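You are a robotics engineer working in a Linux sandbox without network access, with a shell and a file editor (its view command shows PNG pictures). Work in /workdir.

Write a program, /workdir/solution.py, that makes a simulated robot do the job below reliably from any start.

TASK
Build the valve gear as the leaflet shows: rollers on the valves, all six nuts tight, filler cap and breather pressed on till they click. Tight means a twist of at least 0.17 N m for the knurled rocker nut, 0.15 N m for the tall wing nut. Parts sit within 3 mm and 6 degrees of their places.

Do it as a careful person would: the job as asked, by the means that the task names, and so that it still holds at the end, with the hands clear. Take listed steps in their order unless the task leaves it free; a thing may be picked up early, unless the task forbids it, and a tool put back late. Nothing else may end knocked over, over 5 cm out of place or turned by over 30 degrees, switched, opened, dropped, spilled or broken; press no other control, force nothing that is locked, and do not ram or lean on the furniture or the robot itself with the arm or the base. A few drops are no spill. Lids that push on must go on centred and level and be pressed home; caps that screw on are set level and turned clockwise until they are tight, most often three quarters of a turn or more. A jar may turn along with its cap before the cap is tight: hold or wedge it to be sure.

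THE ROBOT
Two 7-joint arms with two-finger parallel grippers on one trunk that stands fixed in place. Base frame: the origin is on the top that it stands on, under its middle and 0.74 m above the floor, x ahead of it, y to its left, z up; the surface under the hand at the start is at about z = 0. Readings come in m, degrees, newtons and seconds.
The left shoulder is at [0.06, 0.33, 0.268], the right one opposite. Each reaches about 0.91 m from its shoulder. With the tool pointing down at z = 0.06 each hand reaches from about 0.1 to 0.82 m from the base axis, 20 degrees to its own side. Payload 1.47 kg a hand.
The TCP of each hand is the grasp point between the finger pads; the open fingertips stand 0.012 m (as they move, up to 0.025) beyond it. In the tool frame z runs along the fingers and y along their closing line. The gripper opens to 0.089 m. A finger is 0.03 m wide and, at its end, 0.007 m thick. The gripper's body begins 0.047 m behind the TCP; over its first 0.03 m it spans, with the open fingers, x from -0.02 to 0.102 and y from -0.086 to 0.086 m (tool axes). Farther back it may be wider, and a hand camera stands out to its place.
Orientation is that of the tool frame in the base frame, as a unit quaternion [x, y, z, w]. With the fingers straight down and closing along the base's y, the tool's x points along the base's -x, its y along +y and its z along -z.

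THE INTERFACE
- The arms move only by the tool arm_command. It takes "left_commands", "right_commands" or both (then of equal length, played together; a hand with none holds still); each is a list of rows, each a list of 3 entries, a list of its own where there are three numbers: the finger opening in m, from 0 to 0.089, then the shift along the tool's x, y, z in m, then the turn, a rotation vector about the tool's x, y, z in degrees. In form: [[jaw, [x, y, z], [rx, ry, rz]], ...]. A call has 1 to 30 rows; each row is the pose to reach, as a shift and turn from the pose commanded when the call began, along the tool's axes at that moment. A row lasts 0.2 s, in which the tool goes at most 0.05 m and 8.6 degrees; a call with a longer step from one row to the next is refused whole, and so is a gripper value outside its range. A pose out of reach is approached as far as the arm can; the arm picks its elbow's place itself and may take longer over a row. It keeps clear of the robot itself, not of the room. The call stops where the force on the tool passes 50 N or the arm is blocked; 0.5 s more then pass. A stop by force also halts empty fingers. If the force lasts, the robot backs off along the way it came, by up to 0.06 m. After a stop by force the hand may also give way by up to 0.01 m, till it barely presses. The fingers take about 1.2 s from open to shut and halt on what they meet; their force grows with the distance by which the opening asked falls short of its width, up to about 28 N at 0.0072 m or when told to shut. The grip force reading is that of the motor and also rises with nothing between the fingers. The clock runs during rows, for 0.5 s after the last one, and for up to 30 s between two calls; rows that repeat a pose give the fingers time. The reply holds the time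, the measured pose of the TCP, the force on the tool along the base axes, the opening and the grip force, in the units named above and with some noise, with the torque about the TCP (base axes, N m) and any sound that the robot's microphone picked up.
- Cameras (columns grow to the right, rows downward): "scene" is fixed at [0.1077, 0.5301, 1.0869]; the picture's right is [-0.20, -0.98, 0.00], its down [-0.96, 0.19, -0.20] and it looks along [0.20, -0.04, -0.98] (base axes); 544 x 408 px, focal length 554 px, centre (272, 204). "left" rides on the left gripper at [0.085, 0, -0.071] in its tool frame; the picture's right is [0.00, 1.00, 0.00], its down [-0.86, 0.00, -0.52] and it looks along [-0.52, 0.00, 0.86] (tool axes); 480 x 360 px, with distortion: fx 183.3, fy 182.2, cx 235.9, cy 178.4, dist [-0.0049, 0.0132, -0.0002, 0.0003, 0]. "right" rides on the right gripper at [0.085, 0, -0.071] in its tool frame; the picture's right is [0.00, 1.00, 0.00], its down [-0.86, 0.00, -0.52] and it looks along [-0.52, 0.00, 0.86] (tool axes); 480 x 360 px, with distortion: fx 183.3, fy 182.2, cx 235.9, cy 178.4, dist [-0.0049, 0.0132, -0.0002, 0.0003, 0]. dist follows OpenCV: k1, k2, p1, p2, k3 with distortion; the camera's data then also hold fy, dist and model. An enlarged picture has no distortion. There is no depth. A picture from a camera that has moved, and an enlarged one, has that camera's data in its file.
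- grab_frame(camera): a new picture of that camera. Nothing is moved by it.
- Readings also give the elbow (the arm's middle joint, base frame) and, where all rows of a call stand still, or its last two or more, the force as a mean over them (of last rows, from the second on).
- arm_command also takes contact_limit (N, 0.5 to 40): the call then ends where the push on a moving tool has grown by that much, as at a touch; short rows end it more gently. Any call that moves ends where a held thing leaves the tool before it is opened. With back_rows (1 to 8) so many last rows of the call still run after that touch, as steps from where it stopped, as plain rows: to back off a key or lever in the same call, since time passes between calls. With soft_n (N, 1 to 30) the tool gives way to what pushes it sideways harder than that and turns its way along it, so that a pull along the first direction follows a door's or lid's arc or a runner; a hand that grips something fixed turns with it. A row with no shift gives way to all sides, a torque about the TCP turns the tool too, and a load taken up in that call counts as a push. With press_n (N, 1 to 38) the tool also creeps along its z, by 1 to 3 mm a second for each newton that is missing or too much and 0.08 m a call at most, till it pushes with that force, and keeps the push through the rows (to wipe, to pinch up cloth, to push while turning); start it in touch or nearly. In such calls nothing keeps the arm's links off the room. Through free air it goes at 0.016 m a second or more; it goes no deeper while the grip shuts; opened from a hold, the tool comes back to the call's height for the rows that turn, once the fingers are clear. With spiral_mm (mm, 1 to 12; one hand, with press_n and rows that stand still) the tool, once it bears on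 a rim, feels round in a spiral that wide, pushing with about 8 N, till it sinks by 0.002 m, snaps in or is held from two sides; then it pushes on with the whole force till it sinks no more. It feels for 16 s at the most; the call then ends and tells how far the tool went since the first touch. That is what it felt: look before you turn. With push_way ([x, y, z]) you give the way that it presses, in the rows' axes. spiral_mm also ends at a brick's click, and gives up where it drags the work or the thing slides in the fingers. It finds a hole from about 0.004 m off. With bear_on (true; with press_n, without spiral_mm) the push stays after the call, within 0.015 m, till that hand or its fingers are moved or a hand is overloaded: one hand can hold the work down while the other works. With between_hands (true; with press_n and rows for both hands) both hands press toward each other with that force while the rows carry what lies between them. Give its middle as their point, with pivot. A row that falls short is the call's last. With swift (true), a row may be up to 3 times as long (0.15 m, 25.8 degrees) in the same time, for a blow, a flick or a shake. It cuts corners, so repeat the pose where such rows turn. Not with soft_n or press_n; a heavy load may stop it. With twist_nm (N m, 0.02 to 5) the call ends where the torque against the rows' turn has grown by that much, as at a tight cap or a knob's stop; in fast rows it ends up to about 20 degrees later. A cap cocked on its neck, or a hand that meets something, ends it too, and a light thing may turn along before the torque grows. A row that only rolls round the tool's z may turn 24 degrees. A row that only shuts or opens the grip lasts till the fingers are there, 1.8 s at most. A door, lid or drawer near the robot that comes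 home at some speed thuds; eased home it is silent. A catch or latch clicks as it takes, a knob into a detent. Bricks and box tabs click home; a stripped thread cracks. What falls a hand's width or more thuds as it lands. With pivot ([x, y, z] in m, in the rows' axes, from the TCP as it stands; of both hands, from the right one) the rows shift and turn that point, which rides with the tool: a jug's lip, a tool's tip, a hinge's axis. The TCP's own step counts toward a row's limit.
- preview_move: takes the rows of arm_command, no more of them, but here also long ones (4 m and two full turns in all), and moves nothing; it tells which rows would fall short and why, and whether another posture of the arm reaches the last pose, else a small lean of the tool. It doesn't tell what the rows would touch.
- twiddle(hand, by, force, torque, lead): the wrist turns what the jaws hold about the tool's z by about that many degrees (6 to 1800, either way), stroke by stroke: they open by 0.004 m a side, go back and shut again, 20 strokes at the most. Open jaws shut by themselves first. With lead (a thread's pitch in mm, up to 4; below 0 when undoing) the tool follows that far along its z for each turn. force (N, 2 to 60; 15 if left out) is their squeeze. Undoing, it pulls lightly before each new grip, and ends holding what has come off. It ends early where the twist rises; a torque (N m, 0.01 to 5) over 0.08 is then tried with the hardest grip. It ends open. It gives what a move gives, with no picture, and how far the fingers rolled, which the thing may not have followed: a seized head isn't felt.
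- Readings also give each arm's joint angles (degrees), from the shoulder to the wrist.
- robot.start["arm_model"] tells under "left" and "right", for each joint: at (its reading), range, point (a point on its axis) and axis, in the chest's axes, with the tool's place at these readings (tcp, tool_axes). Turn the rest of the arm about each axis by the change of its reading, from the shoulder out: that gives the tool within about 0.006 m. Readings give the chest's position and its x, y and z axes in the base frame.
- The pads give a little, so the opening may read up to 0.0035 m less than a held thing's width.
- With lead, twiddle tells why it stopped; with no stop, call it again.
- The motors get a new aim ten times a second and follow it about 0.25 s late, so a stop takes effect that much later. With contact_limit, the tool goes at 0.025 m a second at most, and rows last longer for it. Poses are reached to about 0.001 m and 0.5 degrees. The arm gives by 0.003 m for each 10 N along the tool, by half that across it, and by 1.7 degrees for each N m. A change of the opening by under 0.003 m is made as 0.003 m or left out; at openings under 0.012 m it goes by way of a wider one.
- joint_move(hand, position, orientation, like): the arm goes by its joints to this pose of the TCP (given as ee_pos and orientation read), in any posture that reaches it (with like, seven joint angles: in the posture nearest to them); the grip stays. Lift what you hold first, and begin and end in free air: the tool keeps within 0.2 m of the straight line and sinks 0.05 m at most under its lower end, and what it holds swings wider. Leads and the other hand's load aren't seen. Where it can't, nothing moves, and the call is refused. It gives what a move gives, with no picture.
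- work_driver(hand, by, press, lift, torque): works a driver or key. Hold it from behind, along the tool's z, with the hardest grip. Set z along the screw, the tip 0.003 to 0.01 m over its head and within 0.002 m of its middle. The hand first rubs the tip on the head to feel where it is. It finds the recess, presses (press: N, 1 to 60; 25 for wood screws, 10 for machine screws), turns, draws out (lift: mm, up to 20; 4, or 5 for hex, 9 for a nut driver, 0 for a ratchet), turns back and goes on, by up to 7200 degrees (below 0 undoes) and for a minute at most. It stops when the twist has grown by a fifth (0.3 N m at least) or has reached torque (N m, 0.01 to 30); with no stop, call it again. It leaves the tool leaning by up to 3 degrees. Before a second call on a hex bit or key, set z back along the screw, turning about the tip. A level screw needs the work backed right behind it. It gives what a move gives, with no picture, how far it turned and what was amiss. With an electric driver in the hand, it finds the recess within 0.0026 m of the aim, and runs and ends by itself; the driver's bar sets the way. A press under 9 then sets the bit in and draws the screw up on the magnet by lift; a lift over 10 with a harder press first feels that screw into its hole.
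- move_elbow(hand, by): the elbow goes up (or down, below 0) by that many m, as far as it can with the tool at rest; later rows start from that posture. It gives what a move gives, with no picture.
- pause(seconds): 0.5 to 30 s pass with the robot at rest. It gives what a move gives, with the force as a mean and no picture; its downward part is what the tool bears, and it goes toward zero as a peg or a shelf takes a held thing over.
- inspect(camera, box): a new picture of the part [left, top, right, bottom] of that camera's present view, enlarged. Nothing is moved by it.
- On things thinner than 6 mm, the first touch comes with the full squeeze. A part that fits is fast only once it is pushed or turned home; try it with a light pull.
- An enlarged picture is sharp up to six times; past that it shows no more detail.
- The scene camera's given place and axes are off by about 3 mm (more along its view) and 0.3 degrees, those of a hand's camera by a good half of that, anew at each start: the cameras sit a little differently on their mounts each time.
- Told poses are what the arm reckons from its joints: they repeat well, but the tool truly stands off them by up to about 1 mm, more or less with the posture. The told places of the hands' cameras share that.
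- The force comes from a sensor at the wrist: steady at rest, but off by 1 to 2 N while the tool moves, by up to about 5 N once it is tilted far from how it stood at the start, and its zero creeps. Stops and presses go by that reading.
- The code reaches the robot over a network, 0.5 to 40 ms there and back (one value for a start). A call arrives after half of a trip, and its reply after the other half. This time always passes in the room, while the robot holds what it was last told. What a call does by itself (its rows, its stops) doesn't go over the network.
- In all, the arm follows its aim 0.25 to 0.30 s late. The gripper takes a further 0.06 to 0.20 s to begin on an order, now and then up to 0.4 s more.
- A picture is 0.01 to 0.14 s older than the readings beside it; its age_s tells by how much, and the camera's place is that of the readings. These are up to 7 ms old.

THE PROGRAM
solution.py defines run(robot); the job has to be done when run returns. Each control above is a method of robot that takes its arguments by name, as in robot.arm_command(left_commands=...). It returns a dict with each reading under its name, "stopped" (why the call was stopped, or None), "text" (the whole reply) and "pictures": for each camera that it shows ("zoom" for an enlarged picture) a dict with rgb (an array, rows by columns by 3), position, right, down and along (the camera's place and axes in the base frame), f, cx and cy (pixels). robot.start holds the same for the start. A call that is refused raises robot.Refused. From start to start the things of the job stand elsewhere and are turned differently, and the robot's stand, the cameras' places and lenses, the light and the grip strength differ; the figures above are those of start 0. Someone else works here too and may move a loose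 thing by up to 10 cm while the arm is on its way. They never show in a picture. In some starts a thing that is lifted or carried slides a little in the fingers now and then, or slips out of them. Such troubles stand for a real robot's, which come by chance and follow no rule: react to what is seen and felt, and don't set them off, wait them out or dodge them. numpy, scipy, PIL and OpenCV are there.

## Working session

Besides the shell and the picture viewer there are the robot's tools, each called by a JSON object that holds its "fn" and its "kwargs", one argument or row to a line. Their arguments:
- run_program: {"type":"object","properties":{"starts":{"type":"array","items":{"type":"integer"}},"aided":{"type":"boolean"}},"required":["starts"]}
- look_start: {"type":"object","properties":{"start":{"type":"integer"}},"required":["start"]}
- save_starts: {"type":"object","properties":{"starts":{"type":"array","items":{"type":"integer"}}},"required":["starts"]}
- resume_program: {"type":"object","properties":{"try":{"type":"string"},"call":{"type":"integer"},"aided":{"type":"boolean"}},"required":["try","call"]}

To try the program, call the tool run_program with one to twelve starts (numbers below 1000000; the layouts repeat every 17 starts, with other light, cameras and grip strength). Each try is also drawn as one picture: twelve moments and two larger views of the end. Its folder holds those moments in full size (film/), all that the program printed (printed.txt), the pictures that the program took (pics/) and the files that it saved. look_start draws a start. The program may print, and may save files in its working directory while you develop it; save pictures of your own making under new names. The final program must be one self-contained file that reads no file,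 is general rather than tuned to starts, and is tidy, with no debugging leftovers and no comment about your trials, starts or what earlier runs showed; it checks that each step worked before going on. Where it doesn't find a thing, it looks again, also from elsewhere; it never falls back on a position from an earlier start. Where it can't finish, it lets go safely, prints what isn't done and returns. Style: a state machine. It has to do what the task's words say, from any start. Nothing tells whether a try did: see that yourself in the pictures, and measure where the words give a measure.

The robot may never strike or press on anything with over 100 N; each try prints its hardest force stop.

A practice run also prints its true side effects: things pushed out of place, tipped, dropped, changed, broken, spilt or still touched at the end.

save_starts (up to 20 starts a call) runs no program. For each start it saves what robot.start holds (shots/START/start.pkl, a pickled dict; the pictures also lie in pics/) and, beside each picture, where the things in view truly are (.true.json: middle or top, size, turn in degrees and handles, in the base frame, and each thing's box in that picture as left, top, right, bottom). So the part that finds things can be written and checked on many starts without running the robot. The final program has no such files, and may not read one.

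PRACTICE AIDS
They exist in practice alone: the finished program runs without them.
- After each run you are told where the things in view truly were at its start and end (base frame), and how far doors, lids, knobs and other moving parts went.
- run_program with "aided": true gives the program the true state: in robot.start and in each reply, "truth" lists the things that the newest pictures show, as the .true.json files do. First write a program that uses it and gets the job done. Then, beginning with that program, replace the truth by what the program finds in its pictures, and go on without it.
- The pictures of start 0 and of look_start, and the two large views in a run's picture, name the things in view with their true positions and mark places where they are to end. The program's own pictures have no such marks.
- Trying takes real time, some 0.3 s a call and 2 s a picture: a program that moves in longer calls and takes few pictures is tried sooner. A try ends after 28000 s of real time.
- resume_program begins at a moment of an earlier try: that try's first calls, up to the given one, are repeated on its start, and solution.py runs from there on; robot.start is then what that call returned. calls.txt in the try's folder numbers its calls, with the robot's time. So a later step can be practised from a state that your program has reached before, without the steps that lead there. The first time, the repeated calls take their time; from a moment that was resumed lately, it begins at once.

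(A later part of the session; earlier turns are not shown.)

View /workdir/v/a.png

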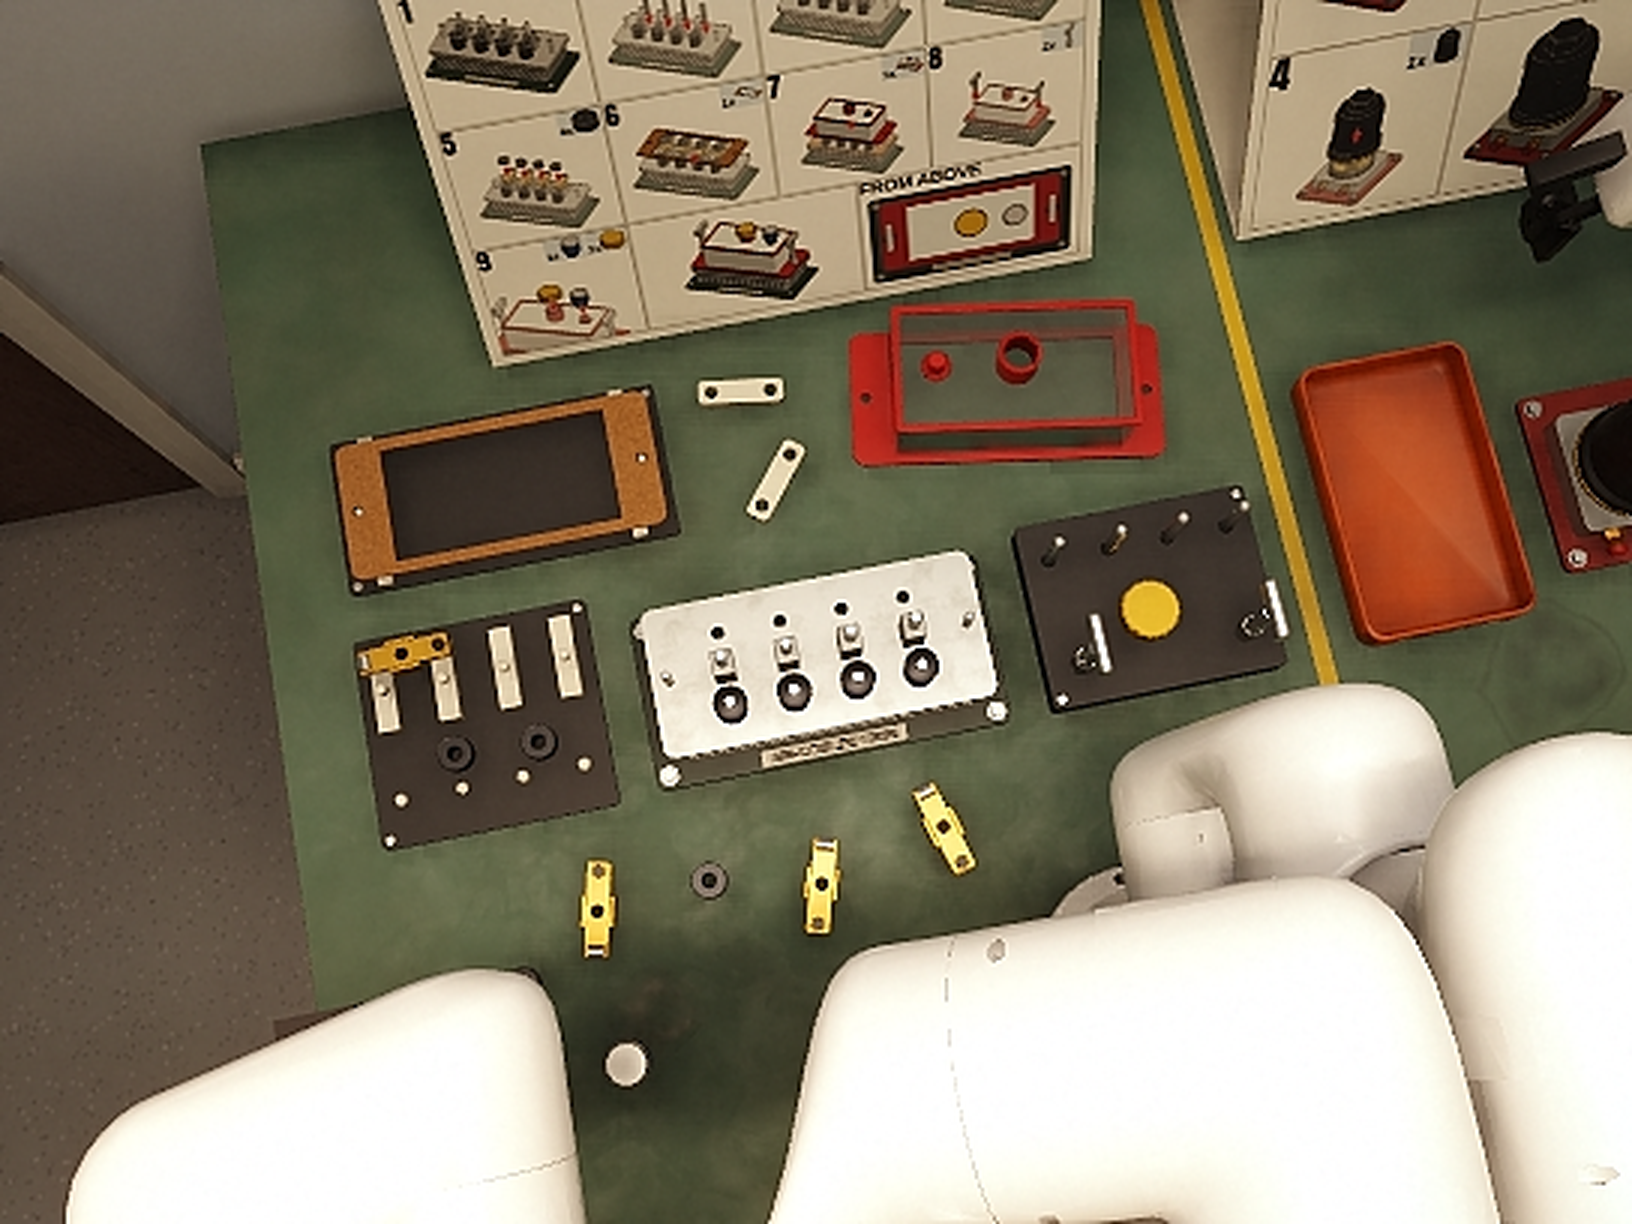

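View /workdir/v/m0.png

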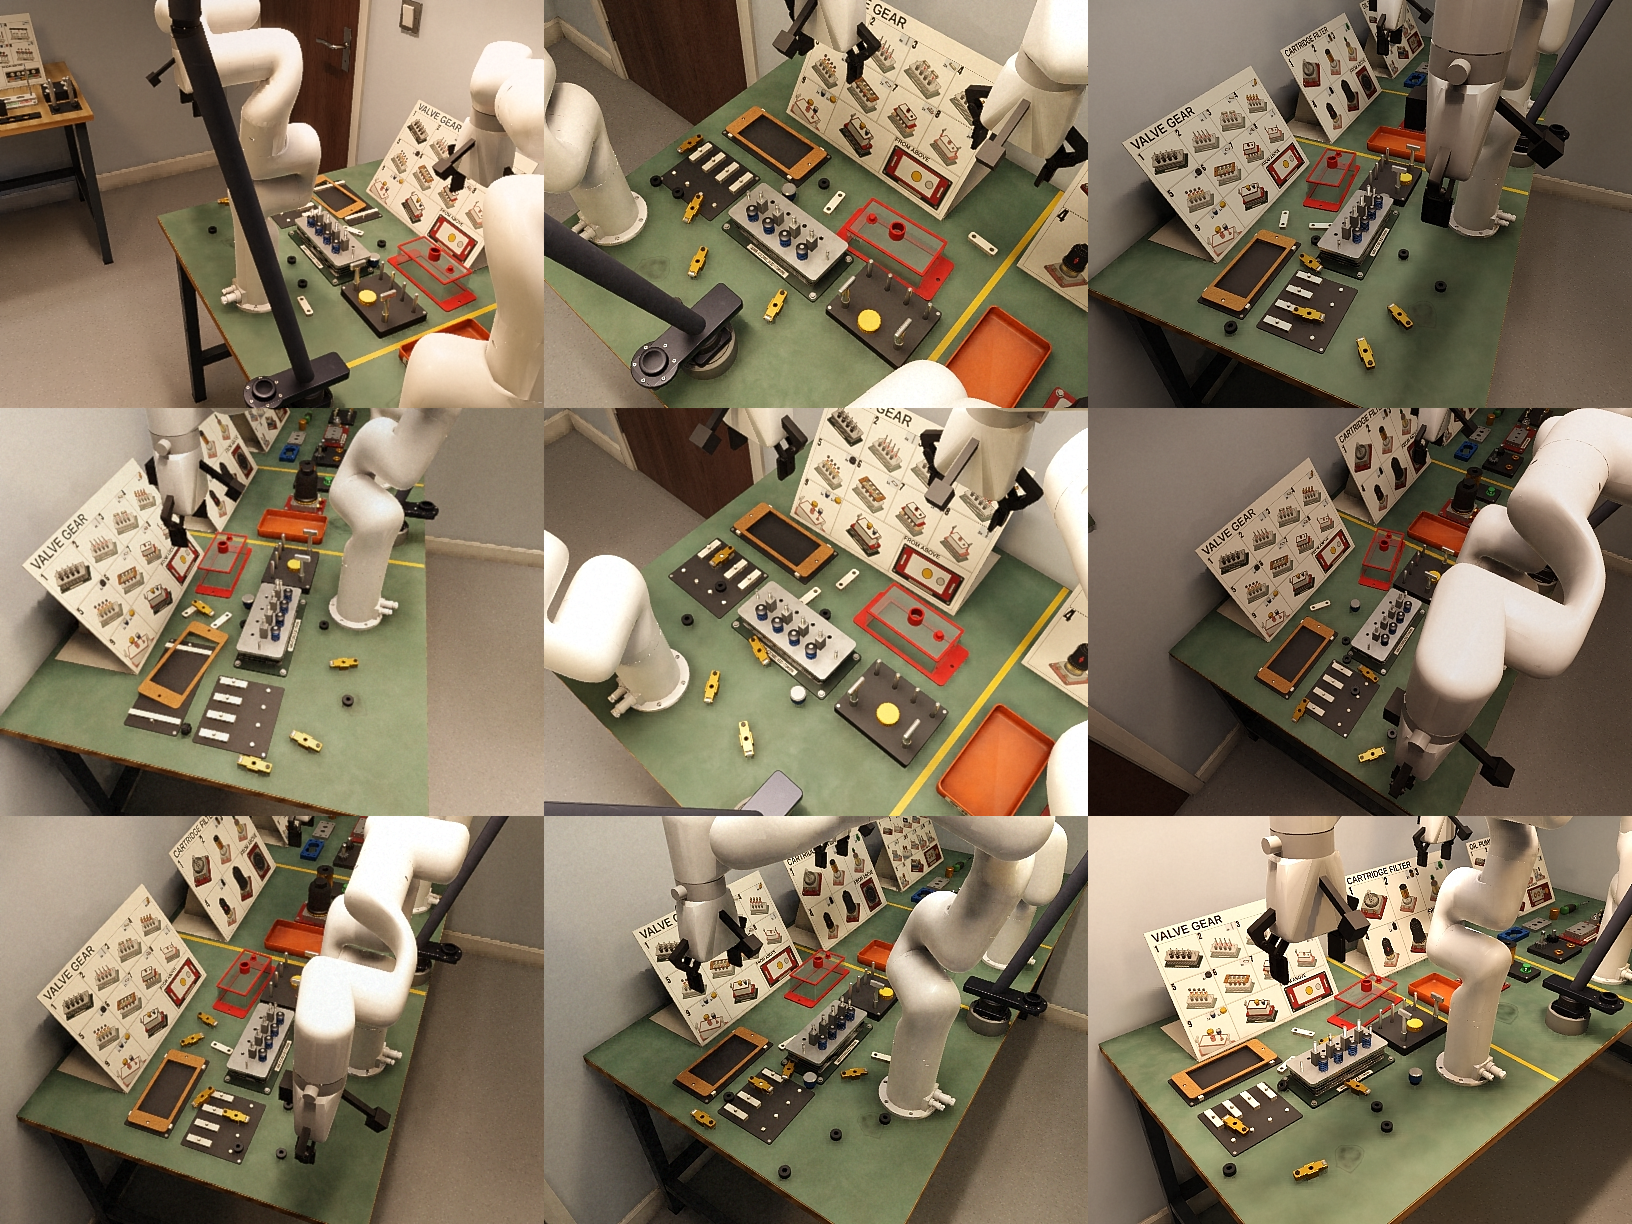

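View /workdir/v/m1.png

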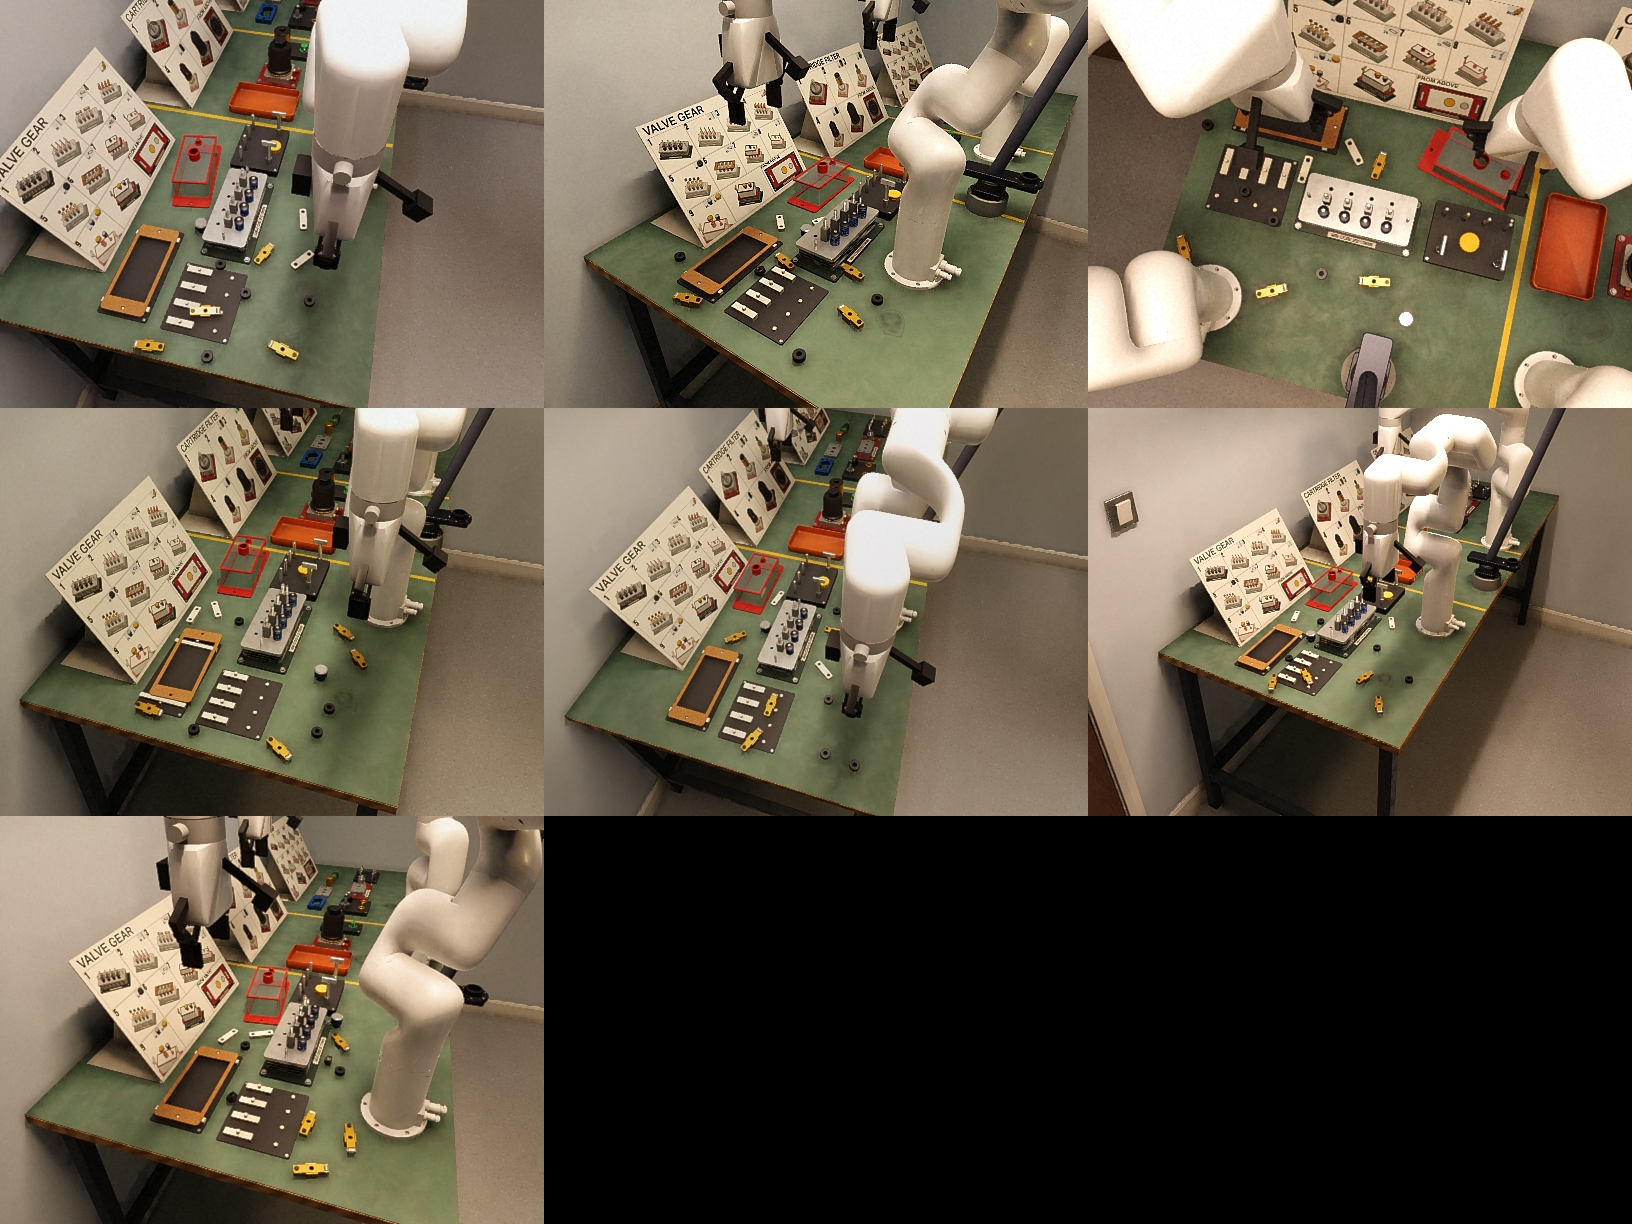

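```bash
cd /workdir; python3 -c "
import json,pickle
for s in range(17):
    d=pickle.load(open(f'shots/{s}/start.pkl','rb'))
    print('=== start',s,'L',d['left_ee_pos'],d['left_orientation'],'R',d['right_ee_pos'],d['right_orientation'],'chest',d['chest position'], 'scene',d['pictures']['scene']['position'],d['pictures']['scene']['f'], 'Lf',d['pictures']['left']['f'], d['arm_model']['left']['point'][0],d['arm_model']['right']['point'][0])
    print('  LJ',d['left_joint angles'],'RJ',d['right_joint angles'])
    seen={}
    for c in ('scene','left','right'):
        for t in json.load(open(f'shots/{s}/pics/000_{c}.true.json'))['things']:
            seen[(t['name'],tuple(t['centre']))]=t
    by={}
    for (n,c),t in sorted(seen.items()): by.setdefault(n,[]).append((c,t['yaw'],t['tilt']))
    for n,v in by.items(): print('  ',n,' '.join(f'({c[0]:.3f},{c[1]:.3f},{c[2]:.3f}|{y:.0f}'+(f' T{tl}' if tl else '')+')' for c,y,tl in v))
"
```

```text
=== start 0 L [0.0678, 0.7297, 0.2921] [0.0, 1.0, -0.002, 0.0] R [0.3879, 0.0523, 0.3064] [-0.001, 1.0, 0.0, 0.0] chest [0.0001, 0.0001, 0.268] scene [0.1077 0.5301 1.0869] 554.0 Lf 183.3 [0.06, 0.33, 0.0] [0.06, -0.33, 0.0]
  LJ [-87.6, -15.1, -1.1, 122.0, -0.3, 73.3, 91.5] RJ [42.6, 4.7, 7.0, 98.5, -0.6, 76.8, -130.2]
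   clear rocker cover (0.449,0.330,0.043|81)
   cork gasket (0.450,0.678,0.014|-90)
   knurled rocker nut (0.124,0.716,0.008|-72) (0.165,0.588,0.008|-62) (0.273,0.680,0.012|73) (0.276,0.734,0.012|-64)
   pushrod (0.326,0.211,0.039|-90) (0.326,0.251,0.039|-90) (0.326,0.291,0.039|-90) (0.326,0.331,0.039|-90)
   pushrod guide (0.419,0.496,0.005|-39) (0.485,0.508,0.005|-98)
   rocker arm (0.148,0.518,0.010|73) (0.160,0.661,0.010|-102) (0.169,0.434,0.010|106) (0.347,0.757,0.018|-178)
=== start 1 L [0.0685, 0.7298, 0.3122] [0.0, 1.0, -0.001, 0.0] R [0.3856, 0.0679, 0.3183] [0.0, 1.0, 0.0, 0.001] chest [0.0, 0.0001, 0.2681] scene [-0.3341 -0.5588  0.8654] 560.5 Lf 183.3 [0.06, 0.33, 0.0] [0.06, -0.33, 0.0]
  LJ [-87.2, -15.3, -1.4, 118.9, -0.4, 76.5, 91.5] RJ [45.4, 6.9, 5.8, 93.9, -0.8, 79.3, -128.7]
   clear rocker cover (0.448,0.200,0.043|-87)
   cork gasket (0.424,0.613,0.010|-84 T7)
   knurled rocker nut (0.054,0.604,0.008|-79) (0.164,0.309,0.008|62) (0.183,0.398,0.008|-103) (0.420,0.356,0.008|-93)
   pushrod (0.326,0.110,0.039|-90) (0.326,0.150,0.039|-90) (0.326,0.190,0.039|-90) (0.326,0.230,0.039|-90)
   pushrod guide (0.135,0.243,0.005|-96) (0.386,0.439,0.005|122)
   rocker arm (0.117,0.477,0.010|-42) (0.145,0.717,0.010|-107) (0.273,0.642,0.014|-26) (0.296,0.718,0.010|-92)
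=== start 2 L [0.3849, 0.0729, 0.3269] [0.0, 1.0, 0.001, 0.0] R [0.3994, -0.2334, 0.3236] [0.0, 1.0, 0.0, 0.0] chest [0.0001, 0.0001, 0.2678] scene [-0.1441 -0.3637  0.9011] 560.5 Lf 183.3 [0.06, 0.33, 0.0] [0.06, -0.33, 0.0]
  LJ [46.6, -12.6, -7.3, 113.9, -1.7, 78.7, -140.1] RJ [76.2, -38.2, -43.6, 123.6, -25.3, 86.5, -139.0]
   clear rocker cover (0.352,-0.117,0.043|94)
   cork gasket (0.400,0.228,0.014|-90)
   knurled rocker nut (0.167,0.335,0.008|-95) (0.175,0.277,0.012|60) (0.385,0.079,0.008|-38)
   pushrod (0.276,-0.239,0.039|-90) (0.276,-0.199,0.039|-90) (0.276,-0.159,0.039|-90) (0.276,-0.119,0.039|-90)
   pushrod guide (0.364,0.035,0.005|7) (0.475,-0.232,0.005|86)
   rocker arm (0.098,0.131,0.010|-65) (0.129,-0.033,0.010|-75) (0.170,0.225,0.013|-75 T15) (0.277,0.358,0.010|-94)
   tall wing nut (0.204,-0.124,0.062|-90)
=== start 3 L [0.0683, 0.7306, 0.3645] [0.0, 1.0, 0.0, 0.0] R [0.3858, 0.0647, 0.2958] [0.0, 1.0, 0.0, -0.001] chest [0.0001, -0.0001, 0.2679] scene [0.0023 1.1471 0.6729] 424.7 Lf 183.3 [0.06, 0.33, 0.0] [0.06, -0.33, 0.0]
  LJ [-88.6, -14.7, -0.2, 109.8, 0.0, 84.9, 91.2] RJ [46.0, 6.5, 4.7, 98.0, -0.5, 75.6, -129.2]
   clear rocker cover (0.431,0.335,0.043|-82)
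   cork gasket (0.450,0.677,0.014|-90)
   knurled rocker nut (0.075,0.567,0.008|-60) (0.173,0.511,0.008|-45) (0.368,0.549,0.008|-126) (0.402,0.815,0.008|-80)
   pushrod (0.326,0.210,0.039|-90) (0.326,0.250,0.039|-90) (0.326,0.290,0.039|-90) (0.326,0.330,0.039|-90)
   pushrod guide (0.380,0.499,0.005|-157) (0.473,0.514,0.005|-66)
   rocker arm (0.127,0.668,0.010|58) (0.156,0.764,0.010|42) (0.281,0.738,0.017|-81 T4) (0.343,0.618,0.013|-108 T18)
=== start 4 L [0.3823, 0.4771, 0.2863] [0.0, 1.0, 0.0, 0.0] R [0.3192, 0.0286, 0.3683] [0.0, 1.0, 0.0, 0.0] chest [0.0, 0.0001, 0.2681] scene [0.0769 1.0847 0.7222] 429.8 Lf 183.3 [0.06, 0.33, 0.0] [0.06, -0.33, 0.0]
  LJ [-36.6, -24.7, 10.1, 130.8, 4.4, 73.5, 151.3] RJ [49.3, -6.6, 4.5, 101.1, 0.5, 85.4, -126.3]
   clear rocker cover (0.412,0.253,0.043|-90)
   cork gasket (0.392,0.575,0.010|79 T5)
   knurled rocker nut (0.049,0.591,0.008|157) (0.125,0.401,0.008|-99) (0.302,0.442,0.008|173 T8) (0.330,0.725,0.011|90 T90)
   pushrod (0.276,0.160,0.039|-90) (0.276,0.200,0.039|-90) (0.276,0.240,0.039|-90) (0.276,0.280,0.039|-90)
   pushrod guide (0.359,0.441,0.005|-116) (0.437,0.420,0.005|-117)
   rocker arm (0.068,0.502,0.010|109) (0.113,0.696,0.010|74) (0.191,0.761,0.010|86) (0.411,0.417,0.011|-110 T10)
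=== start 5 L [0.351, 0.3014, 0.3489] [-0.001, 1.0, 0.0, 0.001] R [0.4624, 0.023, 0.3517] [0.001, 1.0, 0.0, 0.0] chest [0.0, 0.0002, 0.268] scene [-0.0545 -0.1551  0.8762] 524.0 Lf 183.3 [0.06, 0.33, 0.0] [0.06, -0.33, 0.0]
  LJ [56.1, -45.8, -31.5, 127.7, -22.1, 93.1, -148.4] RJ [34.2, 12.2, 8.4, 81.7, -1.8, 86.3, -137.5]
   clear rocker cover (0.439,0.035,0.043|-91)
   cork gasket (0.450,0.377,0.014|-90)
   knurled rocker nut (0.181,0.378,0.008|175) (0.276,0.384,0.012|23) (0.366,0.186,0.008|67)
   pushrod (0.326,-0.090,0.039|-90) (0.326,-0.050,0.039|-90) (0.326,-0.010,0.039|-90) (0.326,0.030,0.039|-90)
   pushrod guide (0.375,0.238,0.005|175) (0.461,0.208,0.005|-2)
   rocker arm (0.089,0.123,0.010|-34) (0.116,0.237,0.010|-57) (0.224,0.223,0.013|-19 T18) (0.328,0.435,0.018|-90)
   tall wing nut (0.254,0.025,0.062|-90)
=== start 6 L [0.0681, 0.7303, 0.3317] [0.0, 1.0, 0.0, 0.0] R [0.3897, 0.0424, 0.3228] [0.0, 1.0, 0.0, 0.0] chest [0.0001, 0.0, 0.268] scene [0.0599 0.9074 0.8958] 388.3 Lf 183.3 [0.06, 0.33, 0.0] [0.06, -0.33, 0.0]
  LJ [-86.8, -15.2, -1.8, 115.7, -0.4, 79.5, 91.6] RJ [44.5, 3.5, 4.1, 97.3, -0.3, 79.2, -131.3]
   clear rocker cover (0.426,0.177,0.043|-76)
   cork gasket (0.450,0.578,0.014|-90)
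   knurled rocker nut (0.141,0.629,0.008|-49) (0.267,0.586,0.012|-87) (0.333,0.523,0.008|-83) (0.365,0.478,0.008|90)
   pushrod (0.326,0.111,0.039|-90) (0.326,0.151,0.039|-90) (0.326,0.191,0.039|-90) (0.326,0.231,0.039|-90)
   pushrod guide (0.187,0.305,0.005|141) (0.490,0.419,0.005|56)
   rocker arm (0.134,0.527,0.010|-136) (0.155,0.692,0.010|-39) (0.265,0.531,0.012|79 T12) (0.350,0.696,0.013|-179 T21)
=== start 7 L [0.0685, 0.7301, 0.2866] [0.001, 1.0, -0.001, 0.0] R [0.3181, 0.0384, 0.3911] [0.0, 1.0, 0.0, 0.0] chest [0.0002, 0.0001, 0.268] scene [-0.0322  1.1924  1.0731] 560.5 Lf 183.3 [0.06, 0.33, 0.0] [0.06, -0.33, 0.0]
  LJ [-86.8, -15.0, -1.7, 122.9, -0.5, 72.2, 91.6] RJ [49.9, -4.3, 4.8, 94.9, 0.4, 89.4, -125.3]
   clear rocker cover (0.409,0.203,0.043|-95)
   cork gasket (0.450,0.577,0.014|-90)
   knurled rocker nut (0.153,0.643,0.008|-180) (0.161,0.366,0.008|-149) (0.178,0.525,0.008|34) (0.242,0.663,0.012|14)
   pushrod (0.326,0.110,0.039|-90) (0.326,0.150,0.039|-90) (0.326,0.190,0.039|-90) (0.326,0.230,0.039|-90)
   pushrod guide (0.143,0.459,0.005|151) (0.384,0.422,0.005|-10)
   rocker arm (0.275,0.596,0.016|-89 T4) (0.364,0.573,0.014|149 T18) (0.454,0.352,0.010|-107) (0.461,0.424,0.010|-41)
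=== start 8 L [0.3903, 0.508, 0.2899] [0.0, 1.0, 0.0, -0.001] R [0.4625, 0.0207, 0.3382] [0.0, 1.0, 0.0, 0.0] chest [0.0, 0.0003, 0.268] scene [-0.1312  0.9494  0.7292] 443.7 Lf 183.3 [0.06, 0.33, 0.0] [0.06, -0.33, 0.0]
  LJ [-45.4, -20.7, 14.7, 126.6, 5.3, 73.6, 146.8] RJ [32.9, 11.4, 9.4, 85.0, -1.9, 83.7, -137.7]
   clear rocker cover (0.451,0.097,0.043|-88)
   cork gasket (0.450,0.478,0.014|-90)
   knurled rocker nut (0.070,0.418,0.008|21) (0.130,0.505,0.008|-136) (0.163,0.625,0.008|-113) (0.364,0.555,0.012|-117)
   pushrod (0.326,0.011,0.039|-90) (0.326,0.051,0.039|-90) (0.326,0.091,0.039|-90) (0.326,0.131,0.039|-90)
   pushrod guide (0.154,0.262,0.005|-167) (0.366,0.345,0.005|-103)
   rocker arm (0.183,0.346,0.010|-42) (0.306,0.425,0.014|-161 T9) (0.327,0.495,0.018|-90) (0.370,0.624,0.010|89)
=== start 9 L [0.0681, 0.73, 0.3925] [0.001, 1.0, -0.002, 0.0] R [0.4629, 0.0067, 0.3173] [0.0, 1.0, 0.0, 0.0] chest [-0.0001, -0.0001, 0.268] scene [-0.4421  1.1009  0.7113] 512.5 Lf 183.3 [0.06, 0.33, 0.0] [0.06, -0.33, 0.0]
  LJ [-87.4, -13.7, -1.2, 104.1, -0.3, 89.7, 91.4] RJ [31.0, 9.2, 9.8, 91.2, -1.6, 79.7, -139.0]
   clear rocker cover (0.383,0.328,0.043|-81)
   cork gasket (0.400,0.727,0.014|-90)
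   knurled rocker nut (0.041,0.590,0.008|-139) (0.093,0.567,0.008|57) (0.149,0.865,0.008|79) (0.269,0.668,0.010|170 T41)
   pushrod (0.276,0.260,0.039|-90) (0.276,0.300,0.039|-90) (0.276,0.340,0.039|-90) (0.276,0.380,0.039|-90)
   pushrod guide (0.325,0.618,0.005|107) (0.402,0.518,0.005|26)
   rocker arm (0.054,0.762,0.010|-14) (0.161,0.558,0.010|-79) (0.230,0.805,0.015|101 T5) (0.326,0.491,0.010|-18)
=== start 10 L [0.0678, 0.7298, 0.3611] [-0.001, 1.0, -0.001, 0.001] R [0.3876, 0.0513, 0.3359] [-0.001, 1.0, 0.0, -0.001] chest [0.0001, 0.0, 0.2682] scene [0.0698 1.0744 0.8558] 441.0 Lf 183.3 [0.06, 0.33, 0.0] [0.06, -0.33, 0.0]
  LJ [-87.0, -14.8, -1.6, 110.4, -0.3, 84.5, 91.6] RJ [44.8, 4.8, 4.8, 93.6, -0.3, 81.7, -130.5]
   clear rocker cover (0.427,0.385,0.043|-81)
   cork gasket (0.450,0.678,0.014|-90)
   knurled rocker nut (0.085,0.668,0.008|124) (0.217,0.682,0.008|-91) (0.253,0.826,0.008|104) (0.288,0.629,0.008|83)
   pushrod (0.326,0.211,0.039|-90) (0.326,0.251,0.039|-90) (0.326,0.291,0.039|-90) (0.326,0.331,0.039|-90)
   pushrod guide (0.118,0.574,0.005|54) (0.137,0.465,0.005|-77)
   rocker arm (0.116,0.781,0.010|77) (0.202,0.581,0.010|-23) (0.284,0.742,0.016|-74 T10) (0.369,0.833,0.010|96)
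=== start 11 L [0.3366, 0.4778, 0.3491] [0.0, 1.0, 0.0, 0.0] R [0.3173, 0.0466, 0.3901] [0.0, 1.0, 0.0, 0.0] chest [0.0001, -0.0, 0.2681] scene [-0.1317  0.9906  0.6041] 410.1 Lf 183.3 [0.06, 0.33, 0.0] [0.06, -0.33, 0.0]
  LJ [-48.2, -33.1, 14.3, 125.9, 7.7, 86.4, 143.4] RJ [50.3, -3.1, 5.1, 93.7, 0.3, 89.3, -124.5]
   clear rocker cover (0.400,0.167,0.043|-90)
   cork gasket (0.400,0.527,0.014|-90)
   knurled rocker nut (0.082,0.459,0.008|-81) (0.134,0.646,0.008|-132) (0.323,0.525,0.009|123 T24) (0.501,0.586,0.008|155)
   pushrod (0.276,0.060,0.039|-90) (0.276,0.100,0.039|-90) (0.276,0.140,0.039|-90) (0.276,0.180,0.039|-90)
   pushrod guide (0.316,0.292,0.005|-118) (0.398,0.360,0.005|134)
   rocker arm (0.105,0.525,0.010|71) (0.162,0.420,0.010|78) (0.300,0.472,0.010|72) (0.389,0.664,0.010|106)
=== start 12 L [0.3322, 0.207, 0.3777] [0.0, 1.0, 0.0, 0.0] R [0.3735, -0.1197, 0.3092] [0.001, 1.0, 0.001, 0.001] chest [0.0001, -0.0, 0.2681] scene [0.0949 0.036  1.0748] 548.4 Lf 183.3 [0.06, 0.33, 0.0] [0.06, -0.33, 0.0]
  LJ [63.4, -38.8, -24.9, 122.0, -15.3, 93.9, -137.5] RJ [56.6, -21.2, -19.0, 123.4, -7.0, 76.7, -139.6]
   clear rocker cover (0.432,-0.112,0.043|-103)
   cork gasket (0.450,0.278,0.014|-90)
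   knurled rocker nut (0.157,0.132,0.008|-108) (0.233,0.250,0.012|-146) (0.276,0.321,0.012|-43) (0.392,0.436,0.008|-180)
   pushrod (0.326,-0.189,0.039|-90) (0.326,-0.149,0.039|-90) (0.326,-0.109,0.039|-90) (0.326,-0.069,0.039|-90)
   pushrod guide (0.350,0.219,0.005|178) (0.410,0.132,0.005|-139)
   rocker arm (0.102,0.215,0.010|28) (0.137,0.404,0.010|125) (0.167,0.030,0.010|-170) (0.395,0.076,0.010|84)
=== start 13 L [0.069, 0.7301, 0.3726] [-0.001, 1.0, 0.0, 0.001] R [0.3895, 0.039, 0.3363] [0.0, 1.0, 0.0, 0.0] chest [-0.0002, 0.0001, 0.2681] scene [-0.0052  1.4179  0.9306] 560.5 Lf 183.3 [0.06, 0.33, 0.0] [0.06, -0.33, 0.0]
  LJ [-87.2, -14.5, -1.3, 108.3, -0.2, 86.2, 91.6] RJ [44.2, 3.1, 4.2, 95.6, -0.2, 81.3, -131.6]
   clear rocker cover (0.444,0.284,0.043|-86)
   cork gasket (0.442,0.654,0.014|-87)
   knurled rocker nut (0.113,0.678,0.008|-174) (0.121,0.744,0.008|-52) (0.356,0.813,0.008|30) (0.383,0.485,0.008|132)
   pushrod (0.326,0.211,0.039|-90) (0.326,0.251,0.039|-90) (0.326,0.291,0.039|-90) (0.326,0.331,0.039|-90)
   pushrod guide (0.453,0.459,0.005|-56) (0.499,0.495,0.005|-90)
   rocker arm (0.084,0.521,0.010|40) (0.133,0.447,0.010|-124) (0.180,0.805,0.010|-120) (0.462,0.797,0.012|-94 T12)
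=== start 14 L [0.0683, 0.7304, 0.2949] [0.0, 1.0, 0.0, 0.0] R [0.4634, 0.0131, 0.2912] [-0.001, 1.0, -0.001, 0.002] chest [0.0001, 0.0001, 0.2681] scene [0.0474 1.0469 0.8686] 380.7 Lf 183.3 [0.06, 0.33, 0.0] [0.06, -0.33, 0.0]
  LJ [-86.8, -15.2, -1.8, 121.7, -0.5, 73.5, 91.6] RJ [32.0, 10.0, 9.4, 94.4, -1.8, 75.6, -138.4]
   clear rocker cover (0.450,0.317,0.043|-90)
   cork gasket (0.450,0.677,0.014|-90)
   knurled rocker nut (0.044,0.768,0.008|151) (0.112,0.761,0.008|112) (0.140,0.633,0.008|168) (0.192,0.354,0.008|-62)
   pushrod (0.326,0.210,0.039|-90) (0.326,0.250,0.039|-90) (0.326,0.290,0.039|-90) (0.326,0.330,0.039|-90)
   pushrod guide (0.175,0.553,0.005|-37) (0.375,0.353,0.005|79)
   rocker arm (0.176,0.430,0.010|-94) (0.269,0.687,0.014|-1) (0.281,0.779,0.014|-21) (0.437,0.525,0.010|130)
=== start 15 L [0.0682, 0.7302, 0.3626] [0.0, 1.0, 0.0, 0.0] R [0.3915, 0.0173, 0.3679] [0.0, 1.0, 0.0, 0.0] chest [0.0, -0.0001, 0.2681] scene [-0.4208  1.7286  1.041 ] 560.5 Lf 183.3 [0.06, 0.33, 0.0] [0.06, -0.33, 0.0]
  LJ [-87.0, -14.8, -1.5, 110.2, -0.4, 84.6, 91.6] RJ [41.7, 0.9, 4.7, 92.9, -0.1, 86.2, -133.6]
   clear rocker cover (0.450,0.318,0.043|-90)
   cork gasket (0.450,0.678,0.014|-90)
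   knurled rocker nut (0.024,0.616,0.008|-53) (0.168,0.529,0.008|-139) (0.373,0.697,0.008|-13) (0.390,0.491,0.008|26)
   pushrod (0.326,0.211,0.039|-90) (0.326,0.251,0.039|-90) (0.326,0.291,0.039|-90) (0.326,0.331,0.039|-90)
   pushrod guide (0.187,0.388,0.005|121) (0.480,0.504,0.005|-70)
   rocker arm (0.051,0.749,0.010|-149) (0.136,0.668,0.010|-16) (0.277,0.749,0.015|-124 T7) (0.349,0.811,0.010|-153)
=== start 16 L [0.3845, 0.4121, 0.3519] [0.0, 1.0, 0.0, -0.001] R [0.4621, -0.0243, 0.3616] [0.0, 1.0, 0.0, 0.0] chest [-0.0, 0.0001, 0.268] scene [0.1242 0.9171 0.6275] 413.7 Lf 183.3 [0.06, 0.33, 0.0] [0.06, -0.33, 0.0]
  LJ [-47.8, -31.2, 24.5, 122.3, 12.4, 86.7, 152.7] RJ [24.5, 6.0, 13.7, 88.1, -1.4, 86.1, -141.8]
   clear rocker cover (0.414,0.028,0.043|-82)
   cork gasket (0.450,0.377,0.014|-90)
   knurled rocker nut (0.179,0.252,0.008|-3) (0.210,0.228,0.011|89 T90) (0.370,0.394,0.009|-104 T40) (0.403,0.234,0.008|180)
   pushrod (0.326,-0.090,0.039|-90) (0.326,-0.050,0.039|-90) (0.326,-0.010,0.039|-90) (0.326,0.030,0.039|-90)
   pushrod guide (0.382,0.179,0.005|-153) (0.455,0.211,0.005|-111)
   rocker arm (0.130,0.423,0.010|-166) (0.183,0.506,0.010|-70) (0.194,0.158,0.010|-138) (0.211,0.411,0.010|-6)
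```

{"fn": "look_start", "kwargs": {
  "start": 2
}}

```text
t: 0.0
left_ee_pos: [0.3849, 0.0729, 0.3269]
left_orientation: [0.0, 1.0, 0.001, 0.0]
left_wrist_force: [0.0, 0.0, 0.0]
left_torque: [0.0, 0.0, 0.0]
left_width: 0.0888
left_grip_force: 0.1
left_joint angles: [46.6, -12.6, -7.3, 113.9, -1.7, 78.7, -140.1]
left_elbow: [0.056, 0.344, 0.565]
right_ee_pos: [0.3994, -0.2334, 0.3236]
right_orientation: [0.0, 1.0, 0.0, 0.0]
right_wrist_force: [0.0, 0.0, 0.0]
right_torque: [0.0, 0.0, 0.0]
right_width: 0.0888
right_grip_force: 0.0
right_joint angles: [76.2, -38.2, -43.6, 123.6, -25.3, 86.5, -139.0]
right_elbow: [0.059, -0.485, 0.5219]
chest position: [0.0001, 0.0001, 0.2678]
chest axes: [[1.0, 0.0004, 0.0], [-0.0004, 1.0, 0.0], [0.0, 0.0, 1.0]]
pictures: runs/002_start2/pics/000_scene.png, runs/002_start2/pics/000_right.png, runs/002_start2/pics/000_left.png
```

```bash
cd /workdir; mkdir -p dev; cat > dev/base.py <<'EOF'
import numpy as np, pickle, time
from scipy.spatial.transform import Rotation as Rot
from PIL import Image
def Rdown(yaw, tilt=0.0):
    return Rot.from_euler('z', yaw, degrees=True).as_matrix() @ Rot.from_euler('y', tilt, degrees=True).as_matrix() @ np.diag([-1., 1, -1])
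class Arm:
    def __init__(s, robot, name):
        s.r=robot; s.n=name; s.last=robot.start
        s.p=np.array(s.last[name+'_ee_pos']); s.R=Rot.from_quat(s.last[name+'_orientation']).as_matrix(); s.jaw=0.089
    def rows(s,p,R,jaw,step=0.04,astep=8.0):
        d=s.R.T@(np.array(p)-s.p); rv=Rot.from_matrix(s.R.T@R).as_rotvec(degrees=True)
        n=int(max(1,np.ceil(np.linalg.norm(d)/step),np.ceil(np.linalg.norm(rv)/astep)))
        return [[jaw,(d*(i+1)/n).tolist(),(rv*(i+1)/n).tolist()] for i in range(n)]
    def go(s,p,R=None,jaw=None,step=0.04,**kw):
        R=s.R if R is None else R
        jaw=s.jaw if jaw is None else jaw
        rows=s.rows(p,R,jaw,step)
        if len(rows)<30: rows.append(rows[-1])
        o=s.r.arm_command(**{s.n+'_commands':rows},**kw)
        s.last=o; s.jaw=jaw
        pm=np.array(o[s.n+'_ee_pos']); Rm=Rot.from_quat(o[s.n+'_orientation']).as_matrix()
        if o['stopped'] or np.linalg.norm(pm-p)>0.004: s.p,s.R=pm,Rm; print('STOP',o['text'])
        else: s.p,s.R=np.array(p,float),R
        return o
EOF
cat dev/base.py > solution.py; cat >> solution.py <<'EOF'
def run(robot):
    L=Arm(robot,'left'); Rr=Arm(robot,'right')
    print(robot.start.keys())
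    print(robot.start.get('truth'))
    t=time.time()
    o=L.go([0.2,0.55,0.35]); print(o['text']); print(o.keys(), o['pictures'].keys())
    o=Rr.go([0.25,-0.4,0.35])
    o=robot.grab_frame(camera='scene'); print(o['text']); print(o.keys())
    o=robot.inspect(camera='scene',box=[190,0,420,130]); print(o['text']); print({k:(v.shape if hasattr(v,'shape') and v.ndim>1 else v) for k,v in o['pictures']['zoom'].items()})
    o=L.go([0.35,0.1,0.33],Rdown(0,-20))
    o=robot.grab_frame(camera='left')
    for b in ([120,90,240,180],[240,90,360,180],[120,160,240,250],[240,160,360,250]):
        o=robot.inspect(camera='left',box=b);print(o['text']); print({k:(v.shape if hasattr(v,'shape') and v.ndim>1 else v) for k,v in o['pictures']['zoom'].items()})
    print(o.get('truth'))
    print(time.time()-t)
EOF
```

```text
(no output)
```

{"fn": "run_program", "kwargs": {
  "starts": [12],
  "aided": true
}}

```text
start 12: the program ran to its end; ended at 8 s after 10 calls; force stops 0; side effects: none; picture: runs/003_start12/film.png
truly, at the start (base frame, m): pushrod middle [0.326, -0.069, 0.039], turned -90.0 degrees; rocker arm middle [0.137, 0.404, 0.01], turned 125.0 degrees; pushrod middle [0.326, -0.109, 0.039], turned -90.0 degrees; rocker arm middle [0.102, 0.215, 0.01], turned 28.0 degrees; pushrod middle [0.326, -0.149, 0.039], turned -90.0 degrees; rocker arm middle [0.395, 0.076, 0.01], turned 84.0 degrees; pushrod middle [0.326, -0.189, 0.039], turned -90.0 degrees; rocker arm middle [0.167, 0.03, 0.01], turned -170.0 degrees; pushrod guide middle [0.41, 0.132, 0.005], turned -139.0 degrees; pushrod guide middle [0.35, 0.219, 0.005], turned 178.0 degrees; cork gasket middle [0.45, 0.278, 0.014], turned -90.0 degrees; clear rocker cover middle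 [0.432, -0.112, 0.043], turned -103.0 degrees; knurled rocker nut middle [0.233, 0.25, 0.012], turned -146.0 degrees; knurled rocker nut middle [0.392, 0.436, 0.008], turned -180.0 degrees; knurled rocker nut middle [0.276, 0.321, 0.012], turned -43.0 degrees; knurled rocker nut middle [0.157, 0.132, 0.008], turned -108.0 degrees
truly, at the end (base frame, m): pushrod middle [0.326, -0.069, 0.039], turned -90.0 degrees; rocker arm middle [0.137, 0.404, 0.01], turned 125.0 degrees; pushrod middle [0.326, -0.109, 0.039], turned -90.0 degrees; rocker arm middle [0.102, 0.215, 0.01], turned 28.0 degrees; pushrod middle [0.326, -0.149, 0.039], turned -90.0 degrees; rocker arm middle [0.395, 0.076, 0.01], turned 84.0 degrees; pushrod middle [0.326, -0.189, 0.039], turned -90.0 degrees; rocker arm middle [0.167, 0.03, 0.01], turned -170.0 degrees; pushrod guide middle [0.41, 0.132, 0.005], turned -139.0 degrees; pushrod guide middle [0.35, 0.219, 0.005], turned 178.0 degrees; cork gasket middle [0.45, 0.278, 0.014], turned -90.0 degrees; clear rocker cover middle [0.432, -0.112, 0.043], turned -103.0 degrees; knurled rocker nut middle [0.233, 0.25, 0.012], turned -146.0 degrees; knurled rocker nut middle [0.392, 0.436, 0.008], turned -180.0 degrees; knurled rocker nut middle [0.157, 0.132, 0.008], turned -108.0 degrees; tall wing nut middle [0.254, -0.074, 0.062], turned -90.0 degrees
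e-03,  1.0e+00, -4.0e-04]), 'down': array([ 0.6271, -0.0019,  0.779 ]), 'along': array([ 0.779 , -0.003 , -0.6271]), 'f': 724.7, 'cx': -13.3, 'cy': 73.3, 'age_s': 0.04, 'rgb': (358, 480, 3)}
[{'name': 'pushrod', 'centre': [0.326, -0.069, 0.039], 'size': [0.008, 0.008, 0.07], 'yaw': -90.0, 'tilt': 0, 'foot_top_z': [0.004, 0.074]}, {'name': 'rocker arm', 'centre': [0.137, 0.404, 0.01], 'size': [0.021, 0.061, 0.02], 'yaw': 125.0, 'tilt': 0, 'foot_top_z': [0.0, 0.02]}, {'name': 'pushrod', 'centre': [0.326, -0.109, 0.039], 'size': [0.008, 0.008, 0.07], 'yaw': -90.0, 'tilt': 0, 'foot_top_z': [0.004, 0.074]}, {'name': 'rocker arm', 'centre': [0.102, 0.215, 0.01], 'size': [0.021, 0.061, 0.02], 'yaw': 28.0, 'tilt': 0, 'foot_top_z': [0.0, 0.02]}, {'name': 'pushrod', 'centre': [0.326, -0.149, 0.039], 'size': [0.008, 0.008, 0.07], 'yaw': -90.0, 'tilt': 0, 'foot_top_z': [0.004, 0.074]}, {'name': 'rocker arm', 'centre': [0.395, 0.076, 0.01], 'size': [0.021, 0.061, 0.02], 'yaw': 84.0, 'tilt': 0, 'foot_top_z': [0.0, 0.02]}, {'name': 'pushrod', 'centre': [0.326, -0.189, 0.039], 'size': [0.008, 0.008, 0.07], 'yaw': -90.0, 'tilt': 0, 'foot_top_z': [0.004, 0.074]}, {'name': 'rocker arm', 'centre': [0.167, 0.03, 0.01], 'size': [0.021, 0.061, 0.02], 'yaw': -170.0, 'tilt': 0, 'foot_top_z': [0.0, 0.02]}, {'name': 'pushrod guide', 'centre': [0.41, 0.132, 0.005], 'size': [0.058, 0.016, 0.01], 'yaw': -139.0, 'tilt': 0, 'foot_top_z': [0.0, 0.01]}, {'name': 'pushrod guide', 'centre': [0.35, 0.219, 0.005], 'size': [0.058, 0.016, 0.01], 'yaw': 178.0, 'tilt': 0, 'foot_top_z': [0.0, 0.01]}, {'name': 'cork gasket', 'centre': [0.45, 0.278, 0.014], 'size': [0.212, 0.094, 0.004], 'yaw': -90.0, 'tilt': 0, 'foot_top_z': [0.012, 0.016]}, {'name': 'clear rocker cover', 'centre': [0.432, -0.112, 0.043], 'size':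 [0.212, 0.094, 0.086], 'yaw': -103.0, 'tilt': 0, 'foot_top_z': [0.0, 0.086]}, {'name': 'knurled rocker nut', 'centre': [0.233, 0.25, 0.012], 'size': [0.023, 0.023, 0.015], 'yaw': -146.0, 'tilt': 0, 'foot_top_z': [0.004, 0.019]}, {'name': 'knurled rocker nut', 'centre': [0.392, 0.436, 0.008], 'size': [0.023, 0.023, 0.015], 'yaw': -180.0, 'tilt': 0, 'foot_top_z': [0.0, 0.015]}, {'name': 'knurled rocker nut', 'centre': [0.276, 0.321, 0.012], 'size': [0.023, 0.023, 0.015], 'yaw': -43.0, 'tilt': 0, 'foot_top_z': [0.004, 0.019]}, {'name': 'knurled rocker nut', 'centre': [0.157, 0.132, 0.008], 'size': [0.023, 0.023, 0.015], 'yaw': -108.0, 'tilt': 0, 'foot_top_z': [0.0, 0.015]}]
10.361398696899414
```

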